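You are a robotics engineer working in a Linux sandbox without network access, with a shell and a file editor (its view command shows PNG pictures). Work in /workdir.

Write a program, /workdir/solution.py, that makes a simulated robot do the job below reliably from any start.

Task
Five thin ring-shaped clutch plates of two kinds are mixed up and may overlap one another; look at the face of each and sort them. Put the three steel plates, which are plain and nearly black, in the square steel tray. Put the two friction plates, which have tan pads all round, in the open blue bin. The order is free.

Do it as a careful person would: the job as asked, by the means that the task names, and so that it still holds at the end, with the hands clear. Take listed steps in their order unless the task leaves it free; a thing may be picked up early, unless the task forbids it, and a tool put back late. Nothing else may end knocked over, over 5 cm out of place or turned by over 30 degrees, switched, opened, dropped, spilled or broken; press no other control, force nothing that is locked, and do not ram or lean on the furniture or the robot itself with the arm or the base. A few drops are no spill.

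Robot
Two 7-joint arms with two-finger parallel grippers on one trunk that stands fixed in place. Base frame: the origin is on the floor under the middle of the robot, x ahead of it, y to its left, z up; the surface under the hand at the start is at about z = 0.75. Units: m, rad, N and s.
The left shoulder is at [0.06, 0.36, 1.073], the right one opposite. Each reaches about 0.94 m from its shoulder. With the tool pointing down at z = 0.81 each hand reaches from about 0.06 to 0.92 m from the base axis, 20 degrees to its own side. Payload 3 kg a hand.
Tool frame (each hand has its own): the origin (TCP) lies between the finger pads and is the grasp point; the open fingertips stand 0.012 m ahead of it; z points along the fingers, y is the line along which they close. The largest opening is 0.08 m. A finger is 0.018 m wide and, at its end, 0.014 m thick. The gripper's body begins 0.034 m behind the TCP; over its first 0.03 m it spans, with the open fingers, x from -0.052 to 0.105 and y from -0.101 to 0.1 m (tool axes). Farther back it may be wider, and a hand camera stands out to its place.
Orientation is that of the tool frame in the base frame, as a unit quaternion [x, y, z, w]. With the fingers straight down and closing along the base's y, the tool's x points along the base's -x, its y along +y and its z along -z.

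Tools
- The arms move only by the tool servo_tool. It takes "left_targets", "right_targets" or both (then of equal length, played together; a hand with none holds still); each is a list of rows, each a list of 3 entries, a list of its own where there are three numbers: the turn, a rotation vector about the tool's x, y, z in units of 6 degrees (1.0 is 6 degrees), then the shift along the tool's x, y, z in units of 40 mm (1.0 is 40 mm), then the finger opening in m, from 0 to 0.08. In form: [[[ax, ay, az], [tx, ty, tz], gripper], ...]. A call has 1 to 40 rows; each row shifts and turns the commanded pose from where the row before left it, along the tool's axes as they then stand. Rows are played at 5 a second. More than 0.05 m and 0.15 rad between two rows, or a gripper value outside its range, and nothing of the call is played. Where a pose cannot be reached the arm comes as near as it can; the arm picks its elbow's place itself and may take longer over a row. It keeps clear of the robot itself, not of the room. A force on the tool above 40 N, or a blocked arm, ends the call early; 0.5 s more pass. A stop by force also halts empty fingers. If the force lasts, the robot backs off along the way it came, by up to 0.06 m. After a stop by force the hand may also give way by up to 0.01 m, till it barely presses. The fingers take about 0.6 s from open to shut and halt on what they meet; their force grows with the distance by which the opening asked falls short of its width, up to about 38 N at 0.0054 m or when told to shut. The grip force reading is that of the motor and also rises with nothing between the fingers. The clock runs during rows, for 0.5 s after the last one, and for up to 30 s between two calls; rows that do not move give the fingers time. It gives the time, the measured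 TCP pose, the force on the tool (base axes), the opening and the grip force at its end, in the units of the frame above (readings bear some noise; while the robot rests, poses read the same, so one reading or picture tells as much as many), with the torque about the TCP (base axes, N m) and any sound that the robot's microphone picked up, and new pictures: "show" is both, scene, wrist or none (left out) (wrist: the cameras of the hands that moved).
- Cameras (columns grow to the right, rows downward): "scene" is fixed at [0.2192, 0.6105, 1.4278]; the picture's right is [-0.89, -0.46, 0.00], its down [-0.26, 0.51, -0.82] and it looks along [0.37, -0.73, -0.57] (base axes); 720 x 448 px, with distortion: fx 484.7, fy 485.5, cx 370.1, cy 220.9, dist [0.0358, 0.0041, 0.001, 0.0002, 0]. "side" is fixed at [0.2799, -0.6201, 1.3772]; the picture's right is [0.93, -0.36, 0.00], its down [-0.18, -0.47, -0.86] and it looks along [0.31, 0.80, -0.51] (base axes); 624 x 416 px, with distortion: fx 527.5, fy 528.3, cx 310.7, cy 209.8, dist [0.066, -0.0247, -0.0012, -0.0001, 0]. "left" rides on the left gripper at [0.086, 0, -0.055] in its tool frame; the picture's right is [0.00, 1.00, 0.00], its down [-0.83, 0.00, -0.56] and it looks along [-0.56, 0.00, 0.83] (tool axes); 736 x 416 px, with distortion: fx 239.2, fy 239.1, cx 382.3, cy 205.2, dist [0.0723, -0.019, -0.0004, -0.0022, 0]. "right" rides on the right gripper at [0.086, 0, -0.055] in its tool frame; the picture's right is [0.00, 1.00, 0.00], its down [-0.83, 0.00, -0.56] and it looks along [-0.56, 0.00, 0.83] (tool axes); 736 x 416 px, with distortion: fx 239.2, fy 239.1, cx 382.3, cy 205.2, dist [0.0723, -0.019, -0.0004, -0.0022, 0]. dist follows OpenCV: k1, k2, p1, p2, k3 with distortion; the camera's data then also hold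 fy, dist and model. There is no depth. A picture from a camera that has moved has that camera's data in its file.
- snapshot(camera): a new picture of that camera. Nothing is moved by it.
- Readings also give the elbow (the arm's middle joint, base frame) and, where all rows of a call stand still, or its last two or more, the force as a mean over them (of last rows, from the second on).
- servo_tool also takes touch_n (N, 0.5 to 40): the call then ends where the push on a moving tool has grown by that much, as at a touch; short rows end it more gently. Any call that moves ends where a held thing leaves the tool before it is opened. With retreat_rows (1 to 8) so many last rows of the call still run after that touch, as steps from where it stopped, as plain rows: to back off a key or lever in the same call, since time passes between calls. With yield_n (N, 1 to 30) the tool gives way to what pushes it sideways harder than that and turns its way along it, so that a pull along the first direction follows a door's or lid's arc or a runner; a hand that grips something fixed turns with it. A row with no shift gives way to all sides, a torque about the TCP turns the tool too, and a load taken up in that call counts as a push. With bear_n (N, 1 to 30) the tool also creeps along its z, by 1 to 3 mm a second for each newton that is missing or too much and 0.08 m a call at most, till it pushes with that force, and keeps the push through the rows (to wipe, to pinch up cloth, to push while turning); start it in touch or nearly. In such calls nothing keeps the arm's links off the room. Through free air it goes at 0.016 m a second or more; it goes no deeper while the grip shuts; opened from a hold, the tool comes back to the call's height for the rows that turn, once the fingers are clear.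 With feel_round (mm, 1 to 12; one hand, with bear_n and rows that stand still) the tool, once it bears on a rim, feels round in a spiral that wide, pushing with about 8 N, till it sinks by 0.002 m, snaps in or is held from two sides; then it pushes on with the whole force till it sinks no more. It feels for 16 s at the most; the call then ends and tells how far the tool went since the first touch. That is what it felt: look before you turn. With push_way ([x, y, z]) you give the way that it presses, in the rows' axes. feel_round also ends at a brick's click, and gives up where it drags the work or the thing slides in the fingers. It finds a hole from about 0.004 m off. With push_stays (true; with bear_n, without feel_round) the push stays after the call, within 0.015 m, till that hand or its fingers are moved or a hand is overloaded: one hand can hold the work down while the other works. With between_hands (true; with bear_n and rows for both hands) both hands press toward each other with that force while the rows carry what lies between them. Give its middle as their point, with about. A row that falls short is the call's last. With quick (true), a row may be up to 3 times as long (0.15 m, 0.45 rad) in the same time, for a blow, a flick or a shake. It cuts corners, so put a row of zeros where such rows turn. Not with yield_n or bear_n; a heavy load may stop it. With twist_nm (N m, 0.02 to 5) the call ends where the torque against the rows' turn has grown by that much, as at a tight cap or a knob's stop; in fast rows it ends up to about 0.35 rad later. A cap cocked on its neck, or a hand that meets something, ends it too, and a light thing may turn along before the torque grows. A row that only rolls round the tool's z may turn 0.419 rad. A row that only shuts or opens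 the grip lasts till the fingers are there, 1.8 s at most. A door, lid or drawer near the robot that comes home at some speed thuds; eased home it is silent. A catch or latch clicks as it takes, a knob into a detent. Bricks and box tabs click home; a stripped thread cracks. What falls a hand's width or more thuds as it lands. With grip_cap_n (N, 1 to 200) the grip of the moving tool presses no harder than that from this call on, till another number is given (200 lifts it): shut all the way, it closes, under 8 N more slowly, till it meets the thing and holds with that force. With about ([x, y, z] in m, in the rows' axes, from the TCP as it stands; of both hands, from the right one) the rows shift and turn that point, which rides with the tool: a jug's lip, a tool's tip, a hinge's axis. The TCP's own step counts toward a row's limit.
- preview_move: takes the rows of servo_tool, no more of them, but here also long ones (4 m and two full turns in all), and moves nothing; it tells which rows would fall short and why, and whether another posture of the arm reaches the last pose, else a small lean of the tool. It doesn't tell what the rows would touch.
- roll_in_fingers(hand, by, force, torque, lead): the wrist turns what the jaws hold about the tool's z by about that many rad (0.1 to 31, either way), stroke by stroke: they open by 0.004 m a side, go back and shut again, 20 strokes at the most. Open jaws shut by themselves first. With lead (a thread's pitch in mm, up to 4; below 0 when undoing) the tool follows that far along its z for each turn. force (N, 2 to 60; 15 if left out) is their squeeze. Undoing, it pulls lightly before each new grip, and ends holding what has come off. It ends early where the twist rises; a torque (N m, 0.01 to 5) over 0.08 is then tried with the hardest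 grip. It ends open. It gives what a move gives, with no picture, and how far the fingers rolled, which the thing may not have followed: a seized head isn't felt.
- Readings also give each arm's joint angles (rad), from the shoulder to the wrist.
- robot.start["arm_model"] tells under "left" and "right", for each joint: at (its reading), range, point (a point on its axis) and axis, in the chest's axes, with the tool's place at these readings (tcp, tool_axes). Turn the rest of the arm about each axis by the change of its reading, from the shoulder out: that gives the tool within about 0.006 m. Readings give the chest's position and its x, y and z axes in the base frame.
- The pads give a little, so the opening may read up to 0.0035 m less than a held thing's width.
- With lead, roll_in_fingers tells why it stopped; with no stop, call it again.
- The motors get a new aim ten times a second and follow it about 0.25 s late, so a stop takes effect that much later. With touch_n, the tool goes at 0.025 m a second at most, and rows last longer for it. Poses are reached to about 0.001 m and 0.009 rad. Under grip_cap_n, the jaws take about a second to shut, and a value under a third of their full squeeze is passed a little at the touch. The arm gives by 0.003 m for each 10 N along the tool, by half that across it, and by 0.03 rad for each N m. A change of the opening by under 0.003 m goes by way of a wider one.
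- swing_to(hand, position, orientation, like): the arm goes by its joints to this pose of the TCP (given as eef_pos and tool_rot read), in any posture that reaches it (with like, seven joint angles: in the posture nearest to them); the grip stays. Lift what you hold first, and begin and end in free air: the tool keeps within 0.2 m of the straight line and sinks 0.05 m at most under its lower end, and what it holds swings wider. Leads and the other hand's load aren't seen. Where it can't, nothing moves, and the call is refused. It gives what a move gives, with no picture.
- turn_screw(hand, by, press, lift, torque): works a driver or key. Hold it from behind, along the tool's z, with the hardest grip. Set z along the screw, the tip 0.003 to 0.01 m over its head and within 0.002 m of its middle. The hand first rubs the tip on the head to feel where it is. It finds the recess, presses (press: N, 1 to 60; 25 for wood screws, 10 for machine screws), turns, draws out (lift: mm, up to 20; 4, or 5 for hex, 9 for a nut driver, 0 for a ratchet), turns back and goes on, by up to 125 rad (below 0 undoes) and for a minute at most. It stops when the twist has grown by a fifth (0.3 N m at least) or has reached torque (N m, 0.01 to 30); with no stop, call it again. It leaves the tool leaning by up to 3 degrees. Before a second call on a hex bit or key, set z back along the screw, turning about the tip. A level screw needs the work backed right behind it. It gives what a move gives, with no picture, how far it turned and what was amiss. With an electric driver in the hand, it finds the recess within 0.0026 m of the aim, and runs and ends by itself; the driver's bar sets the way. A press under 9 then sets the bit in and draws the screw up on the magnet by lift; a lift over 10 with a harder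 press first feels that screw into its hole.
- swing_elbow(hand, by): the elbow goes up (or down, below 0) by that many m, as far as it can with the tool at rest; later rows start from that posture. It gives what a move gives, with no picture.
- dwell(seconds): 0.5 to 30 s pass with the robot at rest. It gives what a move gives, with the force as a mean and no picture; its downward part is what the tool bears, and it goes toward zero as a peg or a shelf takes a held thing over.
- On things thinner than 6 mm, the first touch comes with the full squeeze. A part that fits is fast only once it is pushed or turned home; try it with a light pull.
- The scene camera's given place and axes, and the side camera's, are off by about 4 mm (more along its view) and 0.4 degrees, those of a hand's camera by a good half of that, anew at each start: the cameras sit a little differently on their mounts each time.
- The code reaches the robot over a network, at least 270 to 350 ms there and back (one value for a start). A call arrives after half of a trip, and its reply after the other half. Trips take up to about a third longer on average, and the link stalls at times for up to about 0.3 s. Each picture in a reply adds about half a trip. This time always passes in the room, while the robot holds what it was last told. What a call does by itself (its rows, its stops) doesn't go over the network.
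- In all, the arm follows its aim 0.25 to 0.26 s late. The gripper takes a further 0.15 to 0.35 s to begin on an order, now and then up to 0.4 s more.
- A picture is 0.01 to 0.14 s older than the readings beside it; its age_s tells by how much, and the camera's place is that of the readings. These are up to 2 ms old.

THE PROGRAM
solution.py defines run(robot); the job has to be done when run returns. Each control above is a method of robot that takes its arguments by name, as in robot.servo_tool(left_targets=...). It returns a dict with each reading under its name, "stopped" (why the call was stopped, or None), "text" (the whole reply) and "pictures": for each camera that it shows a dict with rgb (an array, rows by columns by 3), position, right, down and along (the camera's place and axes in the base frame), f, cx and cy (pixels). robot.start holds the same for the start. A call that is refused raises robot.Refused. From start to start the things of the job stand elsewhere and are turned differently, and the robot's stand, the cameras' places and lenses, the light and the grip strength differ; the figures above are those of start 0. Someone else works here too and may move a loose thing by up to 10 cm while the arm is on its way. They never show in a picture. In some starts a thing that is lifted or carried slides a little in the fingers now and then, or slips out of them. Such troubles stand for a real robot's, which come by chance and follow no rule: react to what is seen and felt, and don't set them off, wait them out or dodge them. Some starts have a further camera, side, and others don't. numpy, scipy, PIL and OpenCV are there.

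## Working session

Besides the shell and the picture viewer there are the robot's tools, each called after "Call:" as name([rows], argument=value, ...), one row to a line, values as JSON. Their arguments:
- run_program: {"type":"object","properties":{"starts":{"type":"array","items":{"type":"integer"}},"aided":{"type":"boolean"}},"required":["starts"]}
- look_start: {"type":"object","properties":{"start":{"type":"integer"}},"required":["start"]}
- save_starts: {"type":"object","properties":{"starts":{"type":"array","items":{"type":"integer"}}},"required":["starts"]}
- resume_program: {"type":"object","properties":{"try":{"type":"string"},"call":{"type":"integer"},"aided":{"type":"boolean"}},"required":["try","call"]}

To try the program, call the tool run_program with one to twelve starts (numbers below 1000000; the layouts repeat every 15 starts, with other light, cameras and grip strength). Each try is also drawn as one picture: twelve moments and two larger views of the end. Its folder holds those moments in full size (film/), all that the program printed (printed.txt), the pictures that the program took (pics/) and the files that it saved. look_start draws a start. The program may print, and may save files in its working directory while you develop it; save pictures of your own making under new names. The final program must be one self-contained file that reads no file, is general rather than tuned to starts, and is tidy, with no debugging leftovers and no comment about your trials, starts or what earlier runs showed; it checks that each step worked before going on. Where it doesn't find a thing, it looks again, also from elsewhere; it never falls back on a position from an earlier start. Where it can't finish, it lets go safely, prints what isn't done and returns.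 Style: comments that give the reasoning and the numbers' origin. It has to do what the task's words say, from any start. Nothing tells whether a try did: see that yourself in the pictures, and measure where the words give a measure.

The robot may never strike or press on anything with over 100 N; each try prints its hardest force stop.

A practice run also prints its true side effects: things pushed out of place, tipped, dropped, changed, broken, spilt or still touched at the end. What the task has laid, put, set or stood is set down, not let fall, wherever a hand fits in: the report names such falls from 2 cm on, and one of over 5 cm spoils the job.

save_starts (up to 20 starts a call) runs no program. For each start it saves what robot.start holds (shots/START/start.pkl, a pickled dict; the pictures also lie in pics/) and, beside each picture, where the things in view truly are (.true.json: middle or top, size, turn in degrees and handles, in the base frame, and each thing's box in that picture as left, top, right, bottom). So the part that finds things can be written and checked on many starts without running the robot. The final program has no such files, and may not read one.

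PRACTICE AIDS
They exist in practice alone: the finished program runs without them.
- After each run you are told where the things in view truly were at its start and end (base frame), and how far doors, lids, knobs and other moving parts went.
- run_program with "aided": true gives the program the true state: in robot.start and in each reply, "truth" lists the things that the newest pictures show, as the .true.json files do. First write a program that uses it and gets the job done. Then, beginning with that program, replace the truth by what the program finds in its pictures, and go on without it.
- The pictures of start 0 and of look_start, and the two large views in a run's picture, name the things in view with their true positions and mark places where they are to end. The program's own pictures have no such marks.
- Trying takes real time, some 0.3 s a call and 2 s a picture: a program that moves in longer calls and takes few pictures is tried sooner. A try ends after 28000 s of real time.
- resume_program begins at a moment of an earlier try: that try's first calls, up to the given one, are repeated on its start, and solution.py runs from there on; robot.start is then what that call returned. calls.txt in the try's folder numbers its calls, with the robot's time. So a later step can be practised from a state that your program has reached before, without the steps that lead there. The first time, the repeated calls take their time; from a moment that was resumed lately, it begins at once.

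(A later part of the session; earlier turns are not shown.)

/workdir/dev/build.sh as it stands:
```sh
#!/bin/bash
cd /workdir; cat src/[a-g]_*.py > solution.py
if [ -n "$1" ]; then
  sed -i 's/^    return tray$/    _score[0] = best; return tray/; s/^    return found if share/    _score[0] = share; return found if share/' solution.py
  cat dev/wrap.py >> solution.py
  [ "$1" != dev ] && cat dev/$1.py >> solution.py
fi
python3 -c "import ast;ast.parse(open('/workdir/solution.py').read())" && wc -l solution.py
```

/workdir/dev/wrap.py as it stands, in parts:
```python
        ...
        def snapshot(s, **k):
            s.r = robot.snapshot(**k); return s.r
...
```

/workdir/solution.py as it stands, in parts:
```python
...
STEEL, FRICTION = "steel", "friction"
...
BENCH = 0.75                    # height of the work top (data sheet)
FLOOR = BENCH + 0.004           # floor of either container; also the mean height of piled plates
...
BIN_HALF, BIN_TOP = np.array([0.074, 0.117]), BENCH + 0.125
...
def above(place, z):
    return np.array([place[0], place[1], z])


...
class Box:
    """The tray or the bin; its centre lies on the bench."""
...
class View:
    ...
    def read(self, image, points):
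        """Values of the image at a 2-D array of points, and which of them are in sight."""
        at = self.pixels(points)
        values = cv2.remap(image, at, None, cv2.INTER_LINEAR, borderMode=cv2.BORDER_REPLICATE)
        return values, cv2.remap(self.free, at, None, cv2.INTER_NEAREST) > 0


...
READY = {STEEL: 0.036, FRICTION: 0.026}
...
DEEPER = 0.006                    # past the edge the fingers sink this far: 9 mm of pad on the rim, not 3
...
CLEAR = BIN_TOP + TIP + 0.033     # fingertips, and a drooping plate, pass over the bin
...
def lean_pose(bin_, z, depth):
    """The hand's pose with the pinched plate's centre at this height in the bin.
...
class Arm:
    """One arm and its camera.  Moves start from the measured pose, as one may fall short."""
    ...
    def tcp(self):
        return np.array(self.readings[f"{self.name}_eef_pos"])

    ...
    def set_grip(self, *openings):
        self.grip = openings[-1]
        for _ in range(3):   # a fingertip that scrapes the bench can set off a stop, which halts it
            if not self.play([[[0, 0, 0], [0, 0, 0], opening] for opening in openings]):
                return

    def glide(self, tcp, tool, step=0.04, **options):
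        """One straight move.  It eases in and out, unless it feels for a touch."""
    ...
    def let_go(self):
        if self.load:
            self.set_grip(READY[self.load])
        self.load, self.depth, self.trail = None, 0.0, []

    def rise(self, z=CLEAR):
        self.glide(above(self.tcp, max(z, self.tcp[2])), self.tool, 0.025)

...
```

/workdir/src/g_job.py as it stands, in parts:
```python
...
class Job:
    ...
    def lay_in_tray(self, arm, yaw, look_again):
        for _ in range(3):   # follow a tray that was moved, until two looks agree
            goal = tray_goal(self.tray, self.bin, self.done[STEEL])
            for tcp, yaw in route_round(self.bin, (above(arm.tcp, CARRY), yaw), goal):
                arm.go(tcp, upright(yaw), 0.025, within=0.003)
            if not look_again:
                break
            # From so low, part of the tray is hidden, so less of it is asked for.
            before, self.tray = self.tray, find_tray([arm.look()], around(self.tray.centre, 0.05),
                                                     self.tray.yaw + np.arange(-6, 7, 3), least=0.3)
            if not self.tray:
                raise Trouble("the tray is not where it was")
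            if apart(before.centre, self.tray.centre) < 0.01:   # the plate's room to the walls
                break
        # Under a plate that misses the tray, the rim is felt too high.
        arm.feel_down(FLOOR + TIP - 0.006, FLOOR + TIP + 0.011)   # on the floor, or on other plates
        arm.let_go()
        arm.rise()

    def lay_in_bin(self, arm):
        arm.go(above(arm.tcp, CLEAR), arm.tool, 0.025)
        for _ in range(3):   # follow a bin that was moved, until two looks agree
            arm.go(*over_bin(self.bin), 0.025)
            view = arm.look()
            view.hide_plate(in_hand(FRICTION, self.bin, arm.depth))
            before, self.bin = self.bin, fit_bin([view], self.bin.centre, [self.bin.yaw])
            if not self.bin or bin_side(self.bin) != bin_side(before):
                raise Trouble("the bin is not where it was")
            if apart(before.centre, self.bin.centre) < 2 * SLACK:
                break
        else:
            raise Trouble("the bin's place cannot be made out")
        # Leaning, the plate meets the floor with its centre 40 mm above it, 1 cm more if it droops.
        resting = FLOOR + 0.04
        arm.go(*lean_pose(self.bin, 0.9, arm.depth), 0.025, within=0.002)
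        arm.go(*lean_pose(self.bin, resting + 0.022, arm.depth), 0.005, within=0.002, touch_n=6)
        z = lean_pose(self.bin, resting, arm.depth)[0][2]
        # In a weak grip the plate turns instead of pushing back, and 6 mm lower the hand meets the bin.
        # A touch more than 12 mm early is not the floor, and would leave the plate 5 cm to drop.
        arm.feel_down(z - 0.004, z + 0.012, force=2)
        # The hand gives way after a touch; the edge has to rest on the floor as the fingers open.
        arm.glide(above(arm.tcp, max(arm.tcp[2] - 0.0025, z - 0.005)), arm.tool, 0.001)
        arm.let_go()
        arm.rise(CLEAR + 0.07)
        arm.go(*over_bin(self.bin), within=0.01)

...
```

```bash
cd /workdir && cp solution.py dev/solution_027.py && cp -r src dev/src_027 && awk '$4=="snapshot"{printf "[%s %ss SNAP] ",$1,$2; next}{printf "%s:%s ",$1,$2}' runs/027_start10016/calls.txt | fold -w 220; echo; ls runs/027_start10016/pics/*_right.png | xargs -n1 basename | tr '\n' ' '
```

```text
1:1.7 2:3.6 [3 3.9s SNAP] [4 4.6s SNAP] 5:13.2 6:13.5 7:16.8 [8 17.1s SNAP] 9:19.4 10:21.2 [11 21.6s SNAP] 12:24.9 13:25.9 14:26.9 15:31.1 16:33.0 17:34.8 18:36.2 19:37.2 20:40.6 21:43.9 [22 44.2s SNAP] 23:53.3 24:55.1 2
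5:56.6 26:59.2 [27 59.5s SNAP] 28:62.6 29:65.1 [30 65.4s SNAP] [31 65.9s SNAP] 32:74.1 33:74.5 34:76.7 [35 77.0s SNAP] 36:80.5 37:82.3 [38 82.6s SNAP] 39:85.9 40:87.0 41:91.0 42:92.5 43:94.4 44:96.4 45:98.8 46:101.2 47:1
02.7 48:104.7 49:106.7 50:109.2 51:112.4 [52 112.7s SNAP] 53:115.9 54:120.1 55:126.0 56:127.8 57:129.2 58:131.9 59:134.7 [60 135.0s SNAP] 61:137.7 62:140.2 [63 140.5s SNAP] [64 141.0s SNAP] 65:148.2 66:148.6 67:151.4 [68
 151.8s SNAP] 69:154.2 70:156.0 [71 156.4s SNAP] 72:159.7 73:160.7 74:164.8 75:166.7 76:168.5 77:169.9 78:170.9 79:173.8 80:176.8 [81 177.1s SNAP] 82:186.2 83:187.6 84:189.2 85:191.9 [86 192.2s SNAP] 87:195.5 88:197.9 [8
9 198.3s SNAP] [90 198.8s SNAP] 91:206.8 92:207.1 93:209.9 [94 210.2s SNAP] 95:213.8 96:215.6 [97 215.9s SNAP] 98:219.2 99:220.2 100:224.5 101:225.9 102:228.0 103:229.9 104:232.0 105:234.7 106:236.2 107:238.2 108:240.2 1
09:242.6 110:246.3 [111 246.6s SNAP] 112:249.8 113:254.1 114:259.1 115:260.9 116:262.4 117:265.0 118:267.9 [119 268.2s SNAP] 120:270.9 121:273.3 [122 273.7s SNAP] [123 274.2s SNAP] 124:281.1 125:281.4 126:283.8 [127 284.
2s SNAP] 128:286.4 129:288.2 [130 288.6s SNAP] 131:292.0 132:293.1 133:297.1 134:299.1 135:301.0 136:302.2 137:303.3 138:305.1 139:306.1 140:309.3 141:310.4 [142 310.7s SNAP] 143:319.8 144:321.2 145:323.4 146:325.8 [147 
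326.1s SNAP] 148:329.1 149:331.5 [150 331.8s SNAP] [151 332.3s SNAP] 
000_right.png 004_right.png 040_right.png 045_right.png 049_right.png 068_right.png 079_right.png 083_right.png 115_right.png 120_right.png 123_right.png 139_right.png 149_right.png 153_right.png 184_right.png 
```

```bash
cd /workdir && cat src/[a-g]_*.py > solution.py && cat >> solution.py <<'E'

def run(robot):
    R = dict(robot.start); arm = Arm(robot, "right", R); arm.grip = 0.0
    def show(tag):
        r = robot.snapshot(camera="right"); print(tag, arm.tcp, arm.width, [np.round(t['centre'], 4).tolist() for t in r['truth'] if 'friction' in t['name']])
    def force():
        r = robot.dwell(seconds=3); R.update(r); print('  F', r['right_contact_force'], 'T', r['right_wrist_torque'])
    show('at'); force()
    arm.set_grip(READY[FRICTION]); force(); show('open'); arm.rise(CLEAR + 0.07)
E
```

```text
(no output)
```

Call:
resume_program(try="027_start10016", call=115, aided=true)

```text
start 10016: the program ran to its end; ended at 274 s after 6 calls; force stops 0; side effects: worn friction plate was let fall 4 cm into its place; picture: runs/028_start10016/film.png
truly, at the start (base frame, m): steel clutch plate middle [0.499, -0.16, 0.754], turned -90.0 degrees; steel soaking tray middle [0.715, 0.1, 0.77], turned -169.0 degrees; worn friction plate middle [0.499, -0.11, 0.754], turned -90.0 degrees; parts bin middle [0.665, -0.181, 0.812], turned 0.0 degrees; steel clutch plate middle [0.499, -0.06, 0.754], turned -90.0 degrees; worn friction plate middle [0.499, -0.01, 0.753], turned -90.0 degrees; steel clutch plate middle [0.499, 0.04, 0.751], turned -90.0 degrees; wire brush middle [0.515, -0.47, 0.77], turned 88.0 degrees; low round stool middle [0.815, 0.353, 0.833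], turned -90.0 degrees; blue plastic scraper middle [0.624, -0.444, 0.761], turned 85.0 degrees; small nut middle [0.854, 0.193, 0.752], turned -80.0 degrees; oil spinner cup middle [0.835, -0.156, 0.76], turned -90.0 degrees
truly, at the end (base frame, m): steel clutch plate middle [0.727, 0.102, 0.755], turned -119.0 degrees; steel soaking tray middle [0.716, 0.101, 0.77], turned -169.0 degrees; worn friction plate middle [0.658, -0.215, 0.755], turned -9.0 degrees; parts bin middle [0.665, -0.181, 0.812], turned 0.0 degrees; steel clutch plate middle [0.706, 0.115, 0.757], turned -31.0 degrees; worn friction plate middle [0.664, -0.233, 0.758], turned -10.0 degrees; steel clutch plate middle [0.497, 0.039, 0.751], turned -92.0 degrees; oil spinner cup middle [0.835, -0.156, 0.76], turned -90.0 degrees; used clutch spring middle [0.838, -0.107, 0.762], turned -123.0 degrees; clutch lifter plate middle [0.882, -0.134, 0.774], turned -112.0 degrees; blue plastic scraper middle [0.624, -0.444, 0.761], turned 85.0 degrees; used clutch spring middle [0.848, -0.091, 0.762], turned -123.0 degrees; wire brush middle [0.515, -0.47, 0.77], turned 88.0 degrees; black side panel middle [0.903, -0.149, 0.762], turned -90.0 degrees; used clutch spring middle [0.858, -0.075, 0.762], turned -123.0 degrees; primary drive gear middle [0.889, -0.121, 0.76], turned -90.0 degrees
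at [ 0.6687 -0.2385  0.8327] 0.0101 [[0.658, -0.215, 0.755], [0.658, -0.21, 0.795]]
  F [-0.1, -0.7, 0.1] T [-0.01, 0.0, -0.02]
  F [0.2, 0.5, -0.4] T [0.0, 0.04, -0.01]
open [ 0.6687 -0.2385  0.8329] 0.0263 [[0.658, -0.215, 0.755], [0.664, -0.233, 0.758]]
```

Call:
resume_program(try="027_start10016", call=56, aided=true)

```text
start 10016: the program ran to its end; ended at 141 s after 6 calls; force stops 0; side effects: none; picture: runs/029_start10016/film.png
truly, at the start (base frame, m): steel clutch plate middle [0.499, -0.16, 0.754], turned -90.0 degrees; steel soaking tray middle [0.715, 0.1, 0.77], turned -169.0 degrees; worn friction plate middle [0.499, -0.11, 0.754], turned -90.0 degrees; parts bin middle [0.665, -0.181, 0.812], turned 0.0 degrees; steel clutch plate middle [0.499, -0.06, 0.754], turned -90.0 degrees; worn friction plate middle [0.499, -0.01, 0.753], turned -90.0 degrees; steel clutch plate middle [0.499, 0.04, 0.751], turned -90.0 degrees; wire brush middle [0.515, -0.47, 0.77], turned 88.0 degrees; low round stool middle [0.815, 0.353, 0.833], turned -90.0 degrees; blue plastic scraper middle [0.624, -0.444, 0.761], turned 85.0 degrees; small nut middle [0.854, 0.193, 0.752], turned -80.0 degrees; oil spinner cup middle [0.835, -0.156, 0.76], turned -90.0 degrees
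truly, at the end (base frame, m): steel clutch plate middle [0.726, 0.102, 0.755], turned -119.0 degrees; steel soaking tray middle [0.716, 0.101, 0.77], turned -169.0 degrees; worn friction plate middle [0.659, -0.219, 0.755], turned -9.0 degrees; parts bin middle [0.665, -0.181, 0.812], turned 0.0 degrees; steel clutch plate middle [0.498, -0.061, 0.754], turned -91.0 degrees; worn friction plate middle [0.499, -0.011, 0.753], turned -91.0 degrees; steel clutch plate middle [0.499, 0.04, 0.751], turned -90.0 degrees; oil spinner cup middle [0.835, -0.156, 0.76], turned -90.0 degrees; used clutch spring middle [0.838, -0.107, 0.762], turned -123.0 degrees; blue plastic scraper middle [0.624, -0.444, 0.761], turned 85.0 degrees; clutch lifter plate middle [0.882, -0.134, 0.774], turned -112.0 degrees; used clutch spring middle [0.848, -0.091, 0.762], turned -123.0 degrees; wire brush middle [0.515, -0.47, 0.77], turned 88.0 degrees; black side panel middle [0.903, -0.149, 0.762], turned -90.0 degrees; used clutch spring middle [0.858, -0.075, 0.762], turned -123.0 degrees; primary drive gear middle [0.889, -0.121, 0.76], turned -90.0 degrees
at [ 0.6686 -0.2392  0.831 ] 0.0101 [[0.657, -0.21, 0.794], [0.499, -0.011, 0.753]]
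  F [0.1, -0.2, 0.9] T [0.13, 0.03, 0.0]
  F [0.2, 0.2, 0.5] T [0.04, 0.0, 0.04]
open [ 0.6683 -0.2392  0.8303] 0.0259 [[0.659, -0.219, 0.755], [0.499, -0.011, 0.753]]
```

```bash
cd /workdir && python3 - <<'E'
s=open('src/g_job.py').read()
old=s[s.index('        # The hand gives way after a touch'):s.index('        arm.let_go()\n        arm.rise(CLEAR + 0.07)')]
new='''        # The edge has to rest as the fingers open, but the hand gives way after a touch, and the
        # edge can slide off a plate that lies there already; so it goes on to the floor's level.
        lower = np.clip(arm.tcp[2] - 0.0025, z - 0.005, z - 0.002)
        arm.glide(above(arm.tcp, lower), arm.tool, 0.001, touch_n=6)
'''
open('src/g_job.py','w').write(s.replace(old,new))
E
cat src/[a-g]_*.py > solution.py && cat >> solution.py <<'E'

def run(robot):
    R = dict(robot.start); arm = Arm(robot, "right", R); arm.grip = 0.0
    def show(tag):
        r = robot.snapshot(camera="right"); print(tag, arm.tcp, arm.width, [np.round(t['centre'], 4).tolist() for t in r['truth'] if 'friction' in t['name'] or 'bin' in t['name']])
    z = lean_pose(Box(np.array([0.665, -0.181, BENCH]), 0, BIN_HALF, BIN_TOP), FLOOR + 0.04, DEEPER)[0][2]
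    print('z', z, arm.tcp)
    lower = np.clip(arm.tcp[2] - 0.0025, z - 0.005, z - 0.002)
    print(arm.glide(above(arm.tcp, lower), arm.tool, 0.001, touch_n=6), R['right_contact_force'], R['right_wrist_torque'])
    show('at')
    arm.set_grip(READY[FRICTION]); show('open'); arm.rise(CLEAR + 0.07)
E
awk '$4=="snapshot"{printf "[%s SNAP] ",$1; next}{printf "%s:%s ",$1,$2}' runs/025_start70/calls.txt | grep -o "10[0-9]:.*12[0-9] SNAP" | cut -c1-260
```

```text
100:223.9 101:225.8 102:228.1 103:230.8 104:232.0 105:234.0 106:236.1 107:238.5 108:242.1 [109 SNAP] 110:245.7 111:249.9 112:255.8 113:257.7 114:258.9 115:261.5 116:264.3 [117 SNAP] 118:267.6 119:270.0 [120 SNAP] [121 SNAP] 122:278.2 123:278.5 124:280.9 [125 S
```

Call:
resume_program(try="027_start10016", call=114, aided=true)

```text
start 10016: the program ran to its end; ended at 266 s after 5 calls; force stops 0; side effects: none; picture: runs/030_start10016/film.png
truly, at the start (base frame, m): steel clutch plate middle [0.499, -0.16, 0.754], turned -90.0 degrees; steel soaking tray middle [0.715, 0.1, 0.77], turned -169.0 degrees; worn friction plate middle [0.499, -0.11, 0.754], turned -90.0 degrees; parts bin middle [0.665, -0.181, 0.812], turned 0.0 degrees; steel clutch plate middle [0.499, -0.06, 0.754], turned -90.0 degrees; worn friction plate middle [0.499, -0.01, 0.753], turned -90.0 degrees; steel clutch plate middle [0.499, 0.04, 0.751], turned -90.0 degrees; wire brush middle [0.515, -0.47, 0.77], turned 88.0 degrees; low round stool middle [0.815, 0.353, 0.833], turned -90.0 degrees; blue plastic scraper middle [0.624, -0.444, 0.761], turned 85.0 degrees; small nut middle [0.854, 0.193, 0.752], turned -80.0 degrees; oil spinner cup middle [0.835, -0.156, 0.76], turned -90.0 degrees
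truly, at the end (base frame, m): steel clutch plate middle [0.727, 0.102, 0.755], turned -119.0 degrees; steel soaking tray middle [0.716, 0.101, 0.77], turned -169.0 degrees; worn friction plate middle [0.658, -0.213, 0.755], turned -9.0 degrees; parts bin middle [0.665, -0.181, 0.812], turned 0.0 degrees; steel clutch plate middle [0.706, 0.115, 0.757], turned -31.0 degrees; worn friction plate middle [0.663, -0.231, 0.758], turned -8.0 degrees; steel clutch plate middle [0.497, 0.039, 0.751], turned -92.0 degrees; oil spinner cup middle [0.835, -0.156, 0.76], turned -90.0 degrees; used clutch spring middle [0.838, -0.107, 0.762], turned -123.0 degrees; clutch lifter plate middle [0.882, -0.134, 0.774], turned -112.0 degrees; blue plastic scraper middle [0.624, -0.444, 0.761], turned 85.0 degrees; used clutch spring middle [0.848, -0.091, 0.762], turned -123.0 degrees; wire brush middle [0.515, -0.47, 0.77], turned 88.0 degrees; black side panel middle [0.903, -0.149, 0.762], turned -90.0 degrees; used clutch spring middle [0.858, -0.075, 0.762], turned -123.0 degrees; primary drive gear middle [0.889, -0.121, 0.76], turned -90.0 degrees
z 0.8320499158547302 [ 0.6686 -0.2386  0.8353]
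None [-0.1, -0.7, 2.7] [0.11, 0.01, 0.01]
at [ 0.6694 -0.2389  0.8308] 0.0101 [[0.658, -0.213, 0.755], [0.665, -0.181, 0.812], [0.658, -0.21, 0.793]]
open [ 0.6692 -0.2388  0.8293] 0.0261 [[0.658, -0.213, 0.755], [0.665, -0.181, 0.812], [0.663, -0.231, 0.758]]
```

Call:
resume_program(try="025_start70", call=112, aided=true)

```text
start 70: the program ran to its end; ended at 262 s after 5 calls; force stops 0; side effects: worn friction plate was let fall 4 cm into its place; picture: runs/031_start70/film.png
truly, at the start (base frame, m): steel clutch plate middle [0.549, -0.16, 0.754], turned -90.0 degrees; steel soaking tray middle [0.622, 0.233, 0.77], turned 42.0 degrees; worn friction plate middle [0.549, -0.11, 0.754], turned -90.0 degrees; parts bin middle [0.715, -0.181, 0.812], turned 0.0 degrees; steel clutch plate middle [0.549, -0.06, 0.754], turned -90.0 degrees; worn friction plate middle [0.549, -0.01, 0.753], turned -90.0 degrees; steel clutch plate middle [0.549, 0.04, 0.751], turned -90.0 degrees; low round stool middle [0.866, 0.353, 0.833], turned -90.0 degrees; wire brush middle [0.565, -0.47, 0.77], turned 88.0 degrees; small nut middle [0.904, 0.193, 0.752], turned -80.0 degrees
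truly, at the end (base frame, m): steel clutch plate middle [0.632, 0.226, 0.755], turned -90.0 degrees; steel soaking tray middle [0.622, 0.232, 0.77], turned 42.0 degrees; worn friction plate middle [0.709, -0.214, 0.755], turned -10.0 degrees; parts bin middle [0.715, -0.181, 0.812], turned 0.0 degrees; steel clutch plate middle [0.613, 0.238, 0.757], turned -90.0 degrees; worn friction plate middle [0.712, -0.231, 0.758], turned -13.0 degrees; steel clutch plate middle [0.549, 0.04, 0.751], turned -90.0 degrees; oil spinner cup middle [0.885, -0.156, 0.76], turned -90.0 degrees; used clutch spring middle [0.888, -0.107, 0.762], turned -123.0 degrees; clutch lifter plate middle [0.932, -0.134, 0.774], turned -112.0 degrees; blue plastic scraper middle [0.674, -0.444, 0.761], turned 85.0 degrees; used clutch spring middle [0.898, -0.091, 0.762], turned -123.0 degrees; wire brush middle [0.565, -0.47, 0.77], turned 88.0 degrees; black side panel middle [0.953, -0.149, 0.762], turned -90.0 degrees; used clutch spring middle [0.908, -0.075, 0.762], turned -123.0 degrees; primary drive gear middle [0.939, -0.121, 0.76], turned -90.0 degrees
z 0.8320499158547302 [ 0.7194 -0.2409  0.831 ]
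None [1.1, -0.1, 1.1] [0.06, 0.03, 0.04]
at [ 0.7195 -0.2411  0.8296] 0.0097 [[0.709, -0.215, 0.755], [0.715, -0.181, 0.812], [0.706, -0.211, 0.794]]
open [ 0.7191 -0.241   0.8289] 0.0257 [[0.709, -0.214, 0.755], [0.715, -0.181, 0.812], [0.712, -0.231, 0.758]]
```

```bash
cd /workdir && python3 - <<'E'
s=open('solution.py').read()
i=s.rindex("    lower = np.clip")
s=s[:i]+s[i:].replace("lower = np.clip(arm.tcp[2] - 0.0025, z - 0.005, z - 0.002)","lower = z - 0.005")
open('solution.py','w').write(s)
E
```

```text
(no output)
```

Call:
resume_program(try="025_start70", call=112, aided=true)

```text
start 70: the program ran to its end; ended at 262 s after 5 calls; force stops 0; side effects: worn friction plate was let fall 4 cm into its place; picture: runs/032_start70/film.png
truly, at the start (base frame, m): steel clutch plate middle [0.549, -0.16, 0.754], turned -90.0 degrees; steel soaking tray middle [0.622, 0.233, 0.77], turned 42.0 degrees; worn friction plate middle [0.549, -0.11, 0.754], turned -90.0 degrees; parts bin middle [0.715, -0.181, 0.812], turned 0.0 degrees; steel clutch plate middle [0.549, -0.06, 0.754], turned -90.0 degrees; worn friction plate middle [0.549, -0.01, 0.753], turned -90.0 degrees; steel clutch plate middle [0.549, 0.04, 0.751], turned -90.0 degrees; low round stool middle [0.866, 0.353, 0.833], turned -90.0 degrees; wire brush middle [0.565, -0.47, 0.77], turned 88.0 degrees; small nut middle [0.904, 0.193, 0.752], turned -80.0 degrees
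truly, at the end (base frame, m): steel clutch plate middle [0.632, 0.226, 0.755], turned -90.0 degrees; steel soaking tray middle [0.622, 0.232, 0.77], turned 42.0 degrees; worn friction plate middle [0.709, -0.213, 0.755], turned -10.0 degrees; parts bin middle [0.715, -0.181, 0.812], turned 0.0 degrees; steel clutch plate middle [0.613, 0.238, 0.757], turned -90.0 degrees; worn friction plate middle [0.711, -0.23, 0.758], turned -13.0 degrees; steel clutch plate middle [0.549, 0.04, 0.751], turned -90.0 degrees; oil spinner cup middle [0.885, -0.156, 0.76], turned -90.0 degrees; used clutch spring middle [0.888, -0.107, 0.762], turned -123.0 degrees; clutch lifter plate middle [0.932, -0.134, 0.774], turned -112.0 degrees; blue plastic scraper middle [0.674, -0.444, 0.761], turned 85.0 degrees; used clutch spring middle [0.898, -0.091, 0.762], turned -123.0 degrees; wire brush middle [0.565, -0.47, 0.77], turned 88.0 degrees; black side panel middle [0.953, -0.149, 0.762], turned -90.0 degrees; used clutch spring middle [0.908, -0.075, 0.762], turned -123.0 degrees; primary drive gear middle [0.939, -0.121, 0.76], turned -90.0 degrees
z 0.8320499158547302 [ 0.7194 -0.2409  0.831 ]
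None [1.1, -0.1, 1.1] [0.07, 0.03, 0.03]
at [ 0.7196 -0.241   0.8282] 0.0097 [[0.709, -0.213, 0.755], [0.715, -0.181, 0.812], [0.706, -0.211, 0.793]]
open [ 0.7195 -0.241   0.8272] 0.0258 [[0.709, -0.213, 0.755], [0.715, -0.181, 0.812], [0.711, -0.23, 0.758]]
```

```bash
cd /workdir && cp solution.py dev/resume_probe.py && printf 'def run(robot):\n    robot.dwell(seconds=0.5)\n' > solution.py; awk '$4=="snapshot"{printf "[%s SNAP] ",$1; next}{printf "%s:%s ",$1,$2}' runs/025_start70/calls.txt | grep -o " 4[0-9]:.*6[0-4] SNAP" | cut -c1-260
```

```text
 40:87.7 41:89.1 42:91.2 43:93.3 44:95.2 45:98.1 46:99.6 47:101.6 48:103.6 49:106.1 50:109.3 [51 SNAP] 52:112.9 53:117.1 54:123.6 55:124.7 56:126.1 57:128.7 58:131.6 [59 SNAP] 60:134.9 61:137.3 [62 SNAP] [63 SNAP
```

Call:
resume_program(try="025_start70", call=112)

```text
start 70: the program ran to its end; ended at 257 s after 1 calls; force stops 0; side effects: friction plate is still touched; worn friction plate was let fall 4 cm into its place; picture: runs/033_start70/film.png
truly, at the start (base frame, m): steel clutch plate middle [0.549, -0.16, 0.754], turned -90.0 degrees; steel soaking tray middle [0.622, 0.233, 0.77], turned 42.0 degrees; worn friction plate middle [0.549, -0.11, 0.754], turned -90.0 degrees; parts bin middle [0.715, -0.181, 0.812], turned 0.0 degrees; steel clutch plate middle [0.549, -0.06, 0.754], turned -90.0 degrees; worn friction plate middle [0.549, -0.01, 0.753], turned -90.0 degrees; steel clutch plate middle [0.549, 0.04, 0.751], turned -90.0 degrees; low round stool middle [0.866, 0.353, 0.833], turned -90.0 degrees; wire brush middle [0.565, -0.47, 0.77], turned 88.0 degrees; small nut middle [0.904, 0.193, 0.752], turned -80.0 degrees
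truly, at the end (base frame, m): steel clutch plate middle [0.632, 0.226, 0.755], turned -90.0 degrees; steel soaking tray middle [0.622, 0.232, 0.77], turned 42.0 degrees; worn friction plate middle [0.709, -0.215, 0.755], turned -10.0 degrees; parts bin middle [0.715, -0.181, 0.812], turned 0.0 degrees; steel clutch plate middle [0.613, 0.238, 0.757], turned -90.0 degrees; worn friction plate middle [0.706, -0.212, 0.795], turned -6.0 degrees; steel clutch plate middle [0.549, 0.04, 0.751], turned -90.0 degrees; oil spinner cup middle [0.885, -0.156, 0.76], turned -90.0 degrees; used clutch spring middle [0.888, -0.107, 0.762], turned -123.0 degrees; blue plastic scraper middle [0.674, -0.444, 0.761], turned 85.0 degrees; used clutch spring middle [0.898, -0.091, 0.762], turned -123.0 degrees; clutch lifter plate middle [0.932, -0.134, 0.774], turned -112.0 degrees; black side panel middle [0.953, -0.149, 0.762], turned -90.0 degrees; wire brush middle [0.565, -0.47, 0.77], turned 88.0 degrees; primary drive gear middle [0.939, -0.121, 0.76], turned -90.0 degrees; used clutch spring middle [0.908, -0.075, 0.762], turned -123.0 degrees
```

```bash
cd /workdir && sed 's/    lower = z - 0.005/    show("before"); r = robot.dwell(seconds=2); print(r["right_contact_force"], r["right_wrist_torque"], r["right_finger_force"]); lower = z - 0.005/' dev/resume_probe.py > solution.py
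```

```text
(no output)
```

Call:
resume_program(try="025_start70", call=54, aided=true)

```text
start 70: the program ran to its end; ended at 133 s after 7 calls; force stops 0; side effects: worn friction plate was let fall 4 cm into its place; picture: runs/034_start70/film.png
truly, at the start (base frame, m): steel clutch plate middle [0.549, -0.16, 0.754], turned -90.0 degrees; steel soaking tray middle [0.622, 0.233, 0.77], turned 42.0 degrees; worn friction plate middle [0.549, -0.11, 0.754], turned -90.0 degrees; parts bin middle [0.715, -0.181, 0.812], turned 0.0 degrees; steel clutch plate middle [0.549, -0.06, 0.754], turned -90.0 degrees; worn friction plate middle [0.549, -0.01, 0.753], turned -90.0 degrees; steel clutch plate middle [0.549, 0.04, 0.751], turned -90.0 degrees; low round stool middle [0.866, 0.353, 0.833], turned -90.0 degrees; wire brush middle [0.565, -0.47, 0.77], turned 88.0 degrees; small nut middle [0.904, 0.193, 0.752], turned -80.0 degrees
truly, at the end (base frame, m): steel clutch plate middle [0.632, 0.228, 0.755], turned -90.0 degrees; steel soaking tray middle [0.622, 0.232, 0.77], turned 42.0 degrees; worn friction plate middle [0.71, -0.219, 0.755], turned -10.0 degrees; parts bin middle [0.715, -0.181, 0.812], turned 0.0 degrees; steel clutch plate middle [0.549, -0.06, 0.754], turned -90.0 degrees; worn friction plate middle [0.549, -0.01, 0.753], turned -90.0 degrees; steel clutch plate middle [0.549, 0.04, 0.751], turned -90.0 degrees; oil spinner cup middle [0.885, -0.156, 0.76], turned -90.0 degrees; used clutch spring middle [0.888, -0.107, 0.762], turned -123.0 degrees; clutch lifter plate middle [0.932, -0.134, 0.774], turned -112.0 degrees; blue plastic scraper middle [0.674, -0.444, 0.761], turned 85.0 degrees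; used clutch spring middle [0.898, -0.091, 0.762], turned -123.0 degrees; wire brush middle [0.565, -0.47, 0.77], turned 88.0 degrees; black side panel middle [0.953, -0.149, 0.762], turned -90.0 degrees; used clutch spring middle [0.908, -0.075, 0.762], turned -123.0 degrees; primary drive gear middle [0.939, -0.121, 0.76], turned -90.0 degrees
z 0.8320499158547302 [ 0.7205 -0.2401  0.8272]
before [ 0.7205 -0.2401  0.8272] 0.0102 [[0.708, -0.209, 0.792], [0.715, -0.181, 0.812], [0.549, -0.01, 0.753]]
[-0.1, -1.2, 1.3] [0.06, 0.08, 0.04] 24.8
None [0.1, -0.9, 0.8] [0.05, 0.07, 0.02]
at [ 0.7205 -0.2401  0.8273] 0.0102 [[0.708, -0.209, 0.792], [0.715, -0.181, 0.812], [0.549, -0.01, 0.753]]
open [ 0.7205 -0.24    0.8276] 0.0264 [[0.71, -0.219, 0.755], [0.715, -0.181, 0.812], [0.549, -0.01, 0.753]]
```

```bash
cd /workdir && dev/build.sh && cp solution.py dev/solution_035.py && diff solution.py dev/solution_027.py; awk 'length>118{print FILENAME": "FNR": "length}' solution.py; grep -c -E "_score|pickle|truth" solution.py; grep -c "^def run" solution.py
```

```text
905 solution.py
842,845c842,843
<         # The edge has to rest as the fingers open, but the hand gives way after a touch, and the
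<         # edge can slide off a plate that lies there already; so it goes on to the floor's level.
<         lower = np.clip(arm.tcp[2] - 0.0025, z - 0.005, z - 0.002)
<         arm.glide(above(arm.tcp, lower), arm.tool, 0.001, touch_n=6)
---
>         # The hand gives way after a touch; the edge has to rest on the floor as the fingers open.
>         arm.glide(above(arm.tcp, max(arm.tcp[2] - 0.0025, z - 0.005)), arm.tool, 0.001)
0
1
```

Call:
run_program(starts=[20010,21001,22007,23013,24004,25010,26001,27007,28014,29006,30012,31004], aided=false)

```text
start 20010: the program ran to its end; ended at 332 s after 149 calls; force stops 0; side effects: none; picture: runs/035_start20010/film.png
truly, at the start (base frame, m): steel clutch plate middle [0.499, -0.06, 0.754], turned -90.0 degrees; steel soaking tray middle [0.662, 0.175, 0.77], turned -7.0 degrees; worn friction plate middle [0.499, -0.01, 0.754], turned -90.0 degrees; parts bin middle [0.665, -0.081, 0.812], turned 0.0 degrees; steel clutch plate middle [0.499, 0.04, 0.754], turned -90.0 degrees; worn friction plate middle [0.499, 0.09, 0.753], turned -90.0 degrees; steel clutch plate middle [0.499, 0.14, 0.751], turned -90.0 degrees; wire brush middle [0.515, -0.37, 0.77], turned 88.0 degrees; blue plastic scraper middle [0.624, -0.344, 0.761], turned 85.0 degrees
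truly, at the end (base frame, m): steel clutch plate middle [0.673, 0.177, 0.755], turned -134.0 degrees; steel soaking tray middle [0.662, 0.175, 0.77], turned -7.0 degrees; worn friction plate middle [0.656, -0.12, 0.755], turned -9.0 degrees; parts bin middle [0.665, -0.081, 0.812], turned 0.0 degrees; steel clutch plate middle [0.65, 0.184, 0.757], turned -44.0 degrees; worn friction plate middle [0.662, -0.11, 0.758], turned -8.0 degrees; steel clutch plate middle [0.657, 0.162, 0.759], turned -152.0 degrees; wire brush middle [0.515, -0.37, 0.77], turned 88.0 degrees; blue plastic scraper middle [0.624, -0.344, 0.761], turned 85.0 degrees
The steel plates are in the tray.
The friction plates are in the bin.

start 21001: the program ran to its end; ended at 309 s after 144 calls; force stops 0; side effects: none; picture: runs/035_start21001/film.png
truly, at the start (base frame, m): steel clutch plate middle [0.499, -0.16, 0.754], turned -90.0 degrees; steel soaking tray middle [0.687, 0.078, 0.77], turned -180.0 degrees; worn friction plate middle [0.499, -0.11, 0.754], turned -90.0 degrees; parts bin middle [0.665, -0.181, 0.812], turned 0.0 degrees; steel clutch plate middle [0.499, -0.06, 0.754], turned -90.0 degrees; worn friction plate middle [0.499, -0.01, 0.753], turned -90.0 degrees; steel clutch plate middle [0.499, 0.04, 0.751], turned -90.0 degrees; wire brush middle [0.515, -0.47, 0.77], turned 88.0 degrees; blue plastic scraper middle [0.624, -0.444, 0.761], turned 85.0 degrees
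truly, at the end (base frame, m): steel clutch plate middle [0.701, 0.081, 0.755], turned -90.0 degrees; steel soaking tray middle [0.687, 0.078, 0.77], turned -180.0 degrees; worn friction plate middle [0.658, -0.216, 0.755], turned -17.0 degrees; parts bin middle [0.665, -0.181, 0.812], turned 0.0 degrees; steel clutch plate middle [0.68, 0.09, 0.757], turned -45.0 degrees; worn friction plate middle [0.663, -0.23, 0.758], turned -9.0 degrees; steel clutch plate middle [0.681, 0.069, 0.759], turned -138.0 degrees; wire brush middle [0.515, -0.47, 0.77], turned 88.0 degrees; low round stool middle [0.815, 0.353, 0.833], turned -90.0 degrees
The steel plates are in the tray.
The friction plates are in the bin.

start 22007: the program ran to its end; ended at 318 s after 148 calls; force stops 0; side effects: none; picture: runs/035_start22007/film.png
truly, at the start (base frame, m): steel clutch plate middle [0.499, -0.11, 0.754], turned -90.0 degrees; steel soaking tray middle [0.72, 0.167, 0.77], turned -97.0 degrees; worn friction plate middle [0.499, -0.06, 0.754], turned -90.0 degrees; parts bin middle [0.665, -0.131, 0.812], turned 0.0 degrees; steel clutch plate middle [0.499, -0.01, 0.754], turned -90.0 degrees; worn friction plate middle [0.499, 0.04, 0.753], turned -90.0 degrees; steel clutch plate middle [0.499, 0.09, 0.751], turned -90.0 degrees
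truly, at the end (base frame, m): steel clutch plate middle [0.733, 0.165, 0.755], turned -135.0 degrees; steel soaking tray middle [0.72, 0.167, 0.77], turned -97.0 degrees; worn friction plate middle [0.657, -0.171, 0.755], turned -9.0 degrees; parts bin middle [0.665, -0.131, 0.812], turned 0.0 degrees; steel clutch plate middle [0.714, 0.178, 0.757], turned -45.0 degrees; worn friction plate middle [0.656, -0.159, 0.758], turned -17.0 degrees; steel clutch plate middle [0.715, 0.155, 0.759], turned -151.0 degrees; wire brush middle [0.515, -0.42, 0.77], turned 88.0 degrees; blue plastic scraper middle [0.624, -0.394, 0.761], turned 85.0 degrees; low round stool middle [0.816, 0.403, 0.833], turned -90.0 degrees
The steel plates are in the tray.
The friction plates are in the bin.

start 23013: the program ran to its end; ended at 338 s after 149 calls; force stops 0; side effects: none; picture: runs/035_start23013/film.png
truly, at the start (base frame, m): steel clutch plate middle [0.549, -0.06, 0.754], turned -90.0 degrees; steel soaking tray middle [0.618, 0.316, 0.77], turned 140.0 degrees; worn friction plate middle [0.549, -0.01, 0.754], turned -90.0 degrees; parts bin middle [0.715, -0.081, 0.812], turned 0.0 degrees; steel clutch plate middle [0.549, 0.04, 0.754], turned -90.0 degrees; worn friction plate middle [0.549, 0.09, 0.753], turned -90.0 degrees; steel clutch plate middle [0.549, 0.14, 0.751], turned -90.0 degrees; wire brush middle [0.565, -0.37, 0.77], turned 88.0 degrees; blue plastic scraper middle [0.674, -0.344, 0.761], turned 85.0 degrees; low round stool middle [0.866, 0.453, 0.833], turned -90.0 degrees
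truly, at the end (base frame, m): steel clutch plate middle [0.628, 0.311, 0.755], turned -90.0 degrees; steel soaking tray middle [0.618, 0.315, 0.77], turned 140.0 degrees; worn friction plate middle [0.71, -0.12, 0.755], turned -9.0 degrees; parts bin middle [0.715, -0.081, 0.812], turned 0.0 degrees; steel clutch plate middle [0.609, 0.321, 0.757], turned -75.0 degrees; worn friction plate middle [0.71, -0.111, 0.758], turned -8.0 degrees; steel clutch plate middle [0.609, 0.301, 0.759], turned -107.0 degrees; wire brush middle [0.565, -0.37, 0.77], turned 88.0 degrees; blue plastic scraper middle [0.674, -0.344, 0.761], turned 85.0 degrees
The steel plates are in the tray.
The friction plates are in the bin.

start 24004: the program ran to its end; ended at 334 s after 146 calls; force stops 0; side effects: none; picture: runs/035_start24004/film.png
truly, at the start (base frame, m): steel clutch plate middle [0.499, -0.06, 0.754], turned -90.0 degrees; steel soaking tray middle [0.716, 0.198, 0.77], turned 19.0 degrees; worn friction plate middle [0.499, -0.01, 0.754], turned -90.0 degrees; parts bin middle [0.665, -0.081, 0.812], turned 0.0 degrees; steel clutch plate middle [0.499, 0.04, 0.754], turned -90.0 degrees; worn friction plate middle [0.499, 0.09, 0.753], turned -90.0 degrees; steel clutch plate middle [0.499, 0.14, 0.751], turned -90.0 degrees
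truly, at the end (base frame, m): steel clutch plate middle [0.725, 0.196, 0.755], turned -105.0 degrees; steel soaking tray middle [0.716, 0.198, 0.77], turned 19.0 degrees; worn friction plate middle [0.659, -0.118, 0.755], turned -14.0 degrees; parts bin middle [0.665, -0.081, 0.812], turned 0.0 degrees; steel clutch plate middle [0.706, 0.208, 0.757], turned -15.0 degrees; worn friction plate middle [0.662, -0.137, 0.758], turned -10.0 degrees; steel clutch plate middle [0.707, 0.187, 0.759], turned -120.0 degrees; wire brush middle [0.515, -0.37, 0.77], turned 88.0 degrees; blue plastic scraper middle [0.624, -0.344, 0.761], turned 85.0 degrees
The steel plates are in the tray.
The friction plates are in the bin.

start 25010: the program ran to its end; ended at 323 s after 143 calls; force stops 0; side effects: none; picture: runs/035_start25010/film.png
truly, at the start (base frame, m): steel clutch plate middle [0.499, -0.06, 0.754], turned -90.0 degrees; steel soaking tray middle [0.574, 0.3, 0.77], turned 14.0 degrees; worn friction plate middle [0.499, -0.01, 0.754], turned -90.0 degrees; parts bin middle [0.665, -0.081, 0.812], turned 0.0 degrees; steel clutch plate middle [0.499, 0.04, 0.754], turned -90.0 degrees; worn friction plate middle [0.499, 0.09, 0.753], turned -90.0 degrees; steel clutch plate middle [0.499, 0.14, 0.751], turned -90.0 degrees; wire brush middle [0.515, -0.37, 0.77], turned 88.0 degrees; blue plastic scraper middle [0.624, -0.344, 0.761], turned 85.0 degrees
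truly, at the end (base frame, m): steel clutch plate middle [0.587, 0.302, 0.755], turned -120.0 degrees; steel soaking tray middle [0.574, 0.299, 0.77], turned 14.0 degrees; worn friction plate middle [0.66, -0.122, 0.755], turned -9.0 degrees; parts bin middle [0.665, -0.081, 0.812], turned 0.0 degrees; steel clutch plate middle [0.567, 0.311, 0.757], turned -30.0 degrees; worn friction plate middle [0.661, -0.109, 0.758], turned -10.0 degrees; steel clutch plate middle [0.568, 0.29, 0.759], turned -150.0 degrees; wire brush middle [0.515, -0.37, 0.77], turned 88.0 degrees; blue plastic scraper middle [0.624, -0.344, 0.761], turned 85.0 degrees
The steel plates are in the tray.
The friction plates are in the bin.

start 26001: the program ran to its end; ended at 325 s after 148 calls; force stops 0; side effects: none; picture: runs/035_start26001/film.png
truly, at the start (base frame, m): steel clutch plate middle [0.599, -0.06, 0.754], turned -90.0 degrees; steel soaking tray middle [0.761, 0.223, 0.77], turned 96.0 degrees; worn friction plate middle [0.599, -0.01, 0.754], turned -90.0 degrees; parts bin middle [0.765, -0.081, 0.812], turned 0.0 degrees; steel clutch plate middle [0.599, 0.04, 0.754], turned -90.0 degrees; worn friction plate middle [0.599, 0.09, 0.753], turned -90.0 degrees; steel clutch plate middle [0.599, 0.14, 0.751], turned -90.0 degrees; wire brush middle [0.615, -0.37, 0.77], turned 88.0 degrees
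truly, at the end (base frame, m): steel clutch plate middle [0.779, 0.224, 0.755], turned -121.0 degrees; steel soaking tray middle [0.761, 0.223, 0.77], turned 96.0 degrees; worn friction plate middle [0.759, -0.119, 0.755], turned -10.0 degrees; parts bin middle [0.765, -0.081, 0.812], turned 0.0 degrees; steel clutch plate middle [0.759, 0.235, 0.757], turned -30.0 degrees; worn friction plate middle [0.759, -0.106, 0.758], turned -8.0 degrees; steel clutch plate middle [0.758, 0.215, 0.759], turned -137.0 degrees; wire brush middle [0.615, -0.37, 0.77], turned 88.0 degrees; blue plastic scraper middle [0.724, -0.344, 0.761], turned 85.0 degrees
The steel plates are in the tray.
The friction plates are in the bin.

start 27007: the program ran to its end; ended at 335 s after 148 calls; force stops 0; side effects: none; picture: runs/035_start27007/film.png
truly, at the start (base frame, m): steel clutch plate middle [0.549, -0.16, 0.754], turned -90.0 degrees; steel soaking tray middle [0.768, 0.093, 0.77], turned -102.0 degrees; worn friction plate middle [0.549, -0.11, 0.754], turned -90.0 degrees; parts bin middle [0.715, -0.181, 0.812], turned 0.0 degrees; steel clutch plate middle [0.549, -0.06, 0.754], turned -90.0 degrees; worn friction plate middle [0.549, -0.01, 0.753], turned -90.0 degrees; steel clutch plate middle [0.549, 0.04, 0.751], turned -90.0 degrees; wire brush middle [0.565, -0.47, 0.77], turned 88.0 degrees; blue plastic scraper middle [0.674, -0.444, 0.761], turned 85.0 degrees
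truly, at the end (base frame, m): steel clutch plate middle [0.782, 0.097, 0.755], turned -59.0 degrees; steel soaking tray middle [0.768, 0.093, 0.77], turned -102.0 degrees; worn friction plate middle [0.709, -0.221, 0.755], turned -14.0 degrees; parts bin middle [0.715, -0.181, 0.812], turned 0.0 degrees; steel clutch plate middle [0.76, 0.103, 0.757], turned -45.0 degrees; worn friction plate middle [0.711, -0.21, 0.758], turned -8.0 degrees; steel clutch plate middle [0.763, 0.083, 0.759], turned -150.0 degrees; wire brush middle [0.565, -0.47, 0.77], turned 88.0 degrees
The steel plates are in the tray.
The friction plates are in the bin.

start 28014: the program ran to its end; ended at 321 s after 147 calls; force stops 0; side effects: none; picture: runs/035_start28014/film.png
truly, at the start (base frame, m): steel clutch plate middle [0.499, -0.11, 0.754], turned -90.0 degrees; steel soaking tray middle [0.693, 0.181, 0.77], turned 96.0 degrees; worn friction plate middle [0.499, -0.06, 0.754], turned -90.0 degrees; parts bin middle [0.665, -0.131, 0.812], turned 0.0 degrees; steel clutch plate middle [0.499, -0.01, 0.754], turned -90.0 degrees; worn friction plate middle [0.499, 0.04, 0.753], turned -90.0 degrees; steel clutch plate middle [0.499, 0.09, 0.751], turned -90.0 degrees; low round stool middle [0.816, 0.403, 0.833], turned -90.0 degrees; wire brush middle [0.515, -0.42, 0.77], turned 88.0 degrees; blue plastic scraper middle [0.624, -0.394, 0.761], turned 85.0 degrees; small nut middle [0.854, 0.243, 0.752], turned -80.0 degrees
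truly, at the end (base frame, m): steel clutch plate middle [0.705, 0.18, 0.755], turned -45.0 degrees; steel soaking tray middle [0.693, 0.181, 0.77], turned 96.0 degrees; worn friction plate middle [0.658, -0.166, 0.755], turned -8.0 degrees; parts bin middle [0.665, -0.131, 0.812], turned 0.0 degrees; steel clutch plate middle [0.685, 0.189, 0.757], turned -29.0 degrees; worn friction plate middle [0.665, -0.183, 0.758], turned -8.0 degrees; steel clutch plate middle [0.686, 0.167, 0.759], turned -136.0 degrees; wire brush middle [0.515, -0.42, 0.77], turned 88.0 degrees; blue plastic scraper middle [0.624, -0.394, 0.761], turned 85.0 degrees; low round stool middle [0.816, 0.403, 0.833], turned -90.0 degrees
The steel plates are in the tray.
The friction plates are in the bin.

start 29006: the program ran to its end; ended at 322 s after 148 calls; force stops 0; side effects: none; picture: runs/035_start29006/film.png
truly, at the start (base frame, m): steel clutch plate middle [0.499, -0.16, 0.754], turned -90.0 degrees; steel soaking tray middle [0.715, 0.1, 0.77], turned -169.0 degrees; worn friction plate middle [0.499, -0.11, 0.754], turned -90.0 degrees; parts bin middle [0.665, -0.181, 0.812], turned 0.0 degrees; steel clutch plate middle [0.499, -0.06, 0.754], turned -90.0 degrees; worn friction plate middle [0.499, -0.01, 0.753], turned -90.0 degrees; steel clutch plate middle [0.499, 0.04, 0.751], turned -90.0 degrees; low round stool middle [0.815, 0.353, 0.833], turned -90.0 degrees; small nut middle [0.854, 0.193, 0.752], turned -80.0 degrees; wire brush middle [0.515, -0.47, 0.77], turned 88.0 degrees
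truly, at the end (base frame, m): steel clutch plate middle [0.729, 0.103, 0.755], turned -120.0 degrees; steel soaking tray middle [0.716, 0.101, 0.77], turned -169.0 degrees; worn friction plate middle [0.656, -0.215, 0.755], turned -9.0 degrees; parts bin middle [0.665, -0.181, 0.812], turned 0.0 degrees; steel clutch plate middle [0.707, 0.116, 0.757], turned -31.0 degrees; worn friction plate middle [0.67, -0.229, 0.758], turned -8.0 degrees; steel clutch plate middle [0.708, 0.092, 0.759], turned -124.0 degrees; wire brush middle [0.515, -0.47, 0.77], turned 88.0 degrees; low round stool middle [0.815, 0.353, 0.833], turned -90.0 degrees
The steel plates are in the tray.
The friction plates are in the bin.

start 30012: the program ran to its end; ended at 318 s after 145 calls; force stops 0; side effects: none; picture: runs/035_start30012/film.png
truly, at the start (base frame, m): steel clutch plate middle [0.549, -0.11, 0.754], turned -90.0 degrees; steel soaking tray middle [0.723, 0.154, 0.77], turned 174.0 degrees; worn friction plate middle [0.549, -0.06, 0.754], turned -90.0 degrees; parts bin middle [0.715, -0.131, 0.812], turned 0.0 degrees; steel clutch plate middle [0.549, -0.01, 0.754], turned -90.0 degrees; worn friction plate middle [0.549, 0.04, 0.753], turned -90.0 degrees; steel clutch plate middle [0.549, 0.09, 0.751], turned -90.0 degrees; low round stool middle [0.865, 0.403, 0.833], turned -90.0 degrees; wire brush middle [0.565, -0.42, 0.77], turned 88.0 degrees
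truly, at the end (base frame, m): steel clutch plate middle [0.734, 0.148, 0.755], turned -135.0 degrees; steel soaking tray middle [0.723, 0.154, 0.77], turned 174.0 degrees; worn friction plate middle [0.706, -0.165, 0.755], turned -9.0 degrees; parts bin middle [0.715, -0.131, 0.812], turned 0.0 degrees; steel clutch plate middle [0.715, 0.159, 0.757], turned -45.0 degrees; worn friction plate middle [0.71, -0.18, 0.758], turned -8.0 degrees; steel clutch plate middle [0.717, 0.138, 0.759], turned -152.0 degrees; wire brush middle [0.565, -0.42, 0.77], turned 88.0 degrees; blue plastic scraper middle [0.674, -0.394, 0.761], turned 85.0 degrees
The steel plates are in the tray.
The friction plates are in the bin.

start 31004: the program ran to its end; ended at 313 s after 144 calls; force stops 0; side effects: none; picture: runs/035_start31004/film.png
truly, at the start (base frame, m): steel clutch plate middle [0.599, -0.06, 0.754], turned -90.0 degrees; steel soaking tray middle [0.763, 0.241, 0.77], turned 0.0 degrees; worn friction plate middle [0.599, -0.01, 0.754], turned -90.0 degrees; parts bin middle [0.765, -0.081, 0.812], turned 0.0 degrees; steel clutch plate middle [0.599, 0.04, 0.754], turned -90.0 degrees; worn friction plate middle [0.599, 0.09, 0.753], turned -90.0 degrees; steel clutch plate middle [0.599, 0.14, 0.751], turned -90.0 degrees; wire brush middle [0.615, -0.37, 0.77], turned 88.0 degrees
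truly, at the end (base frame, m): steel clutch plate middle [0.777, 0.238, 0.755], turned -90.0 degrees; steel soaking tray middle [0.763, 0.242, 0.77], turned 0.0 degrees; worn friction plate middle [0.755, -0.12, 0.755], turned -11.0 degrees; parts bin middle [0.765, -0.081, 0.812], turned 0.0 degrees; steel clutch plate middle [0.76, 0.254, 0.757], turned -45.0 degrees; worn friction plate middle [0.759, -0.113, 0.758], turned -8.0 degrees; steel clutch plate middle [0.759, 0.228, 0.759], turned -137.0 degrees; wire brush middle [0.615, -0.37, 0.77], turned 88.0 degrees; blue plastic scraper middle [0.724, -0.344, 0.761], turned 85.0 degrees
The steel plates are in the tray.
The friction plates are in the bin.
```

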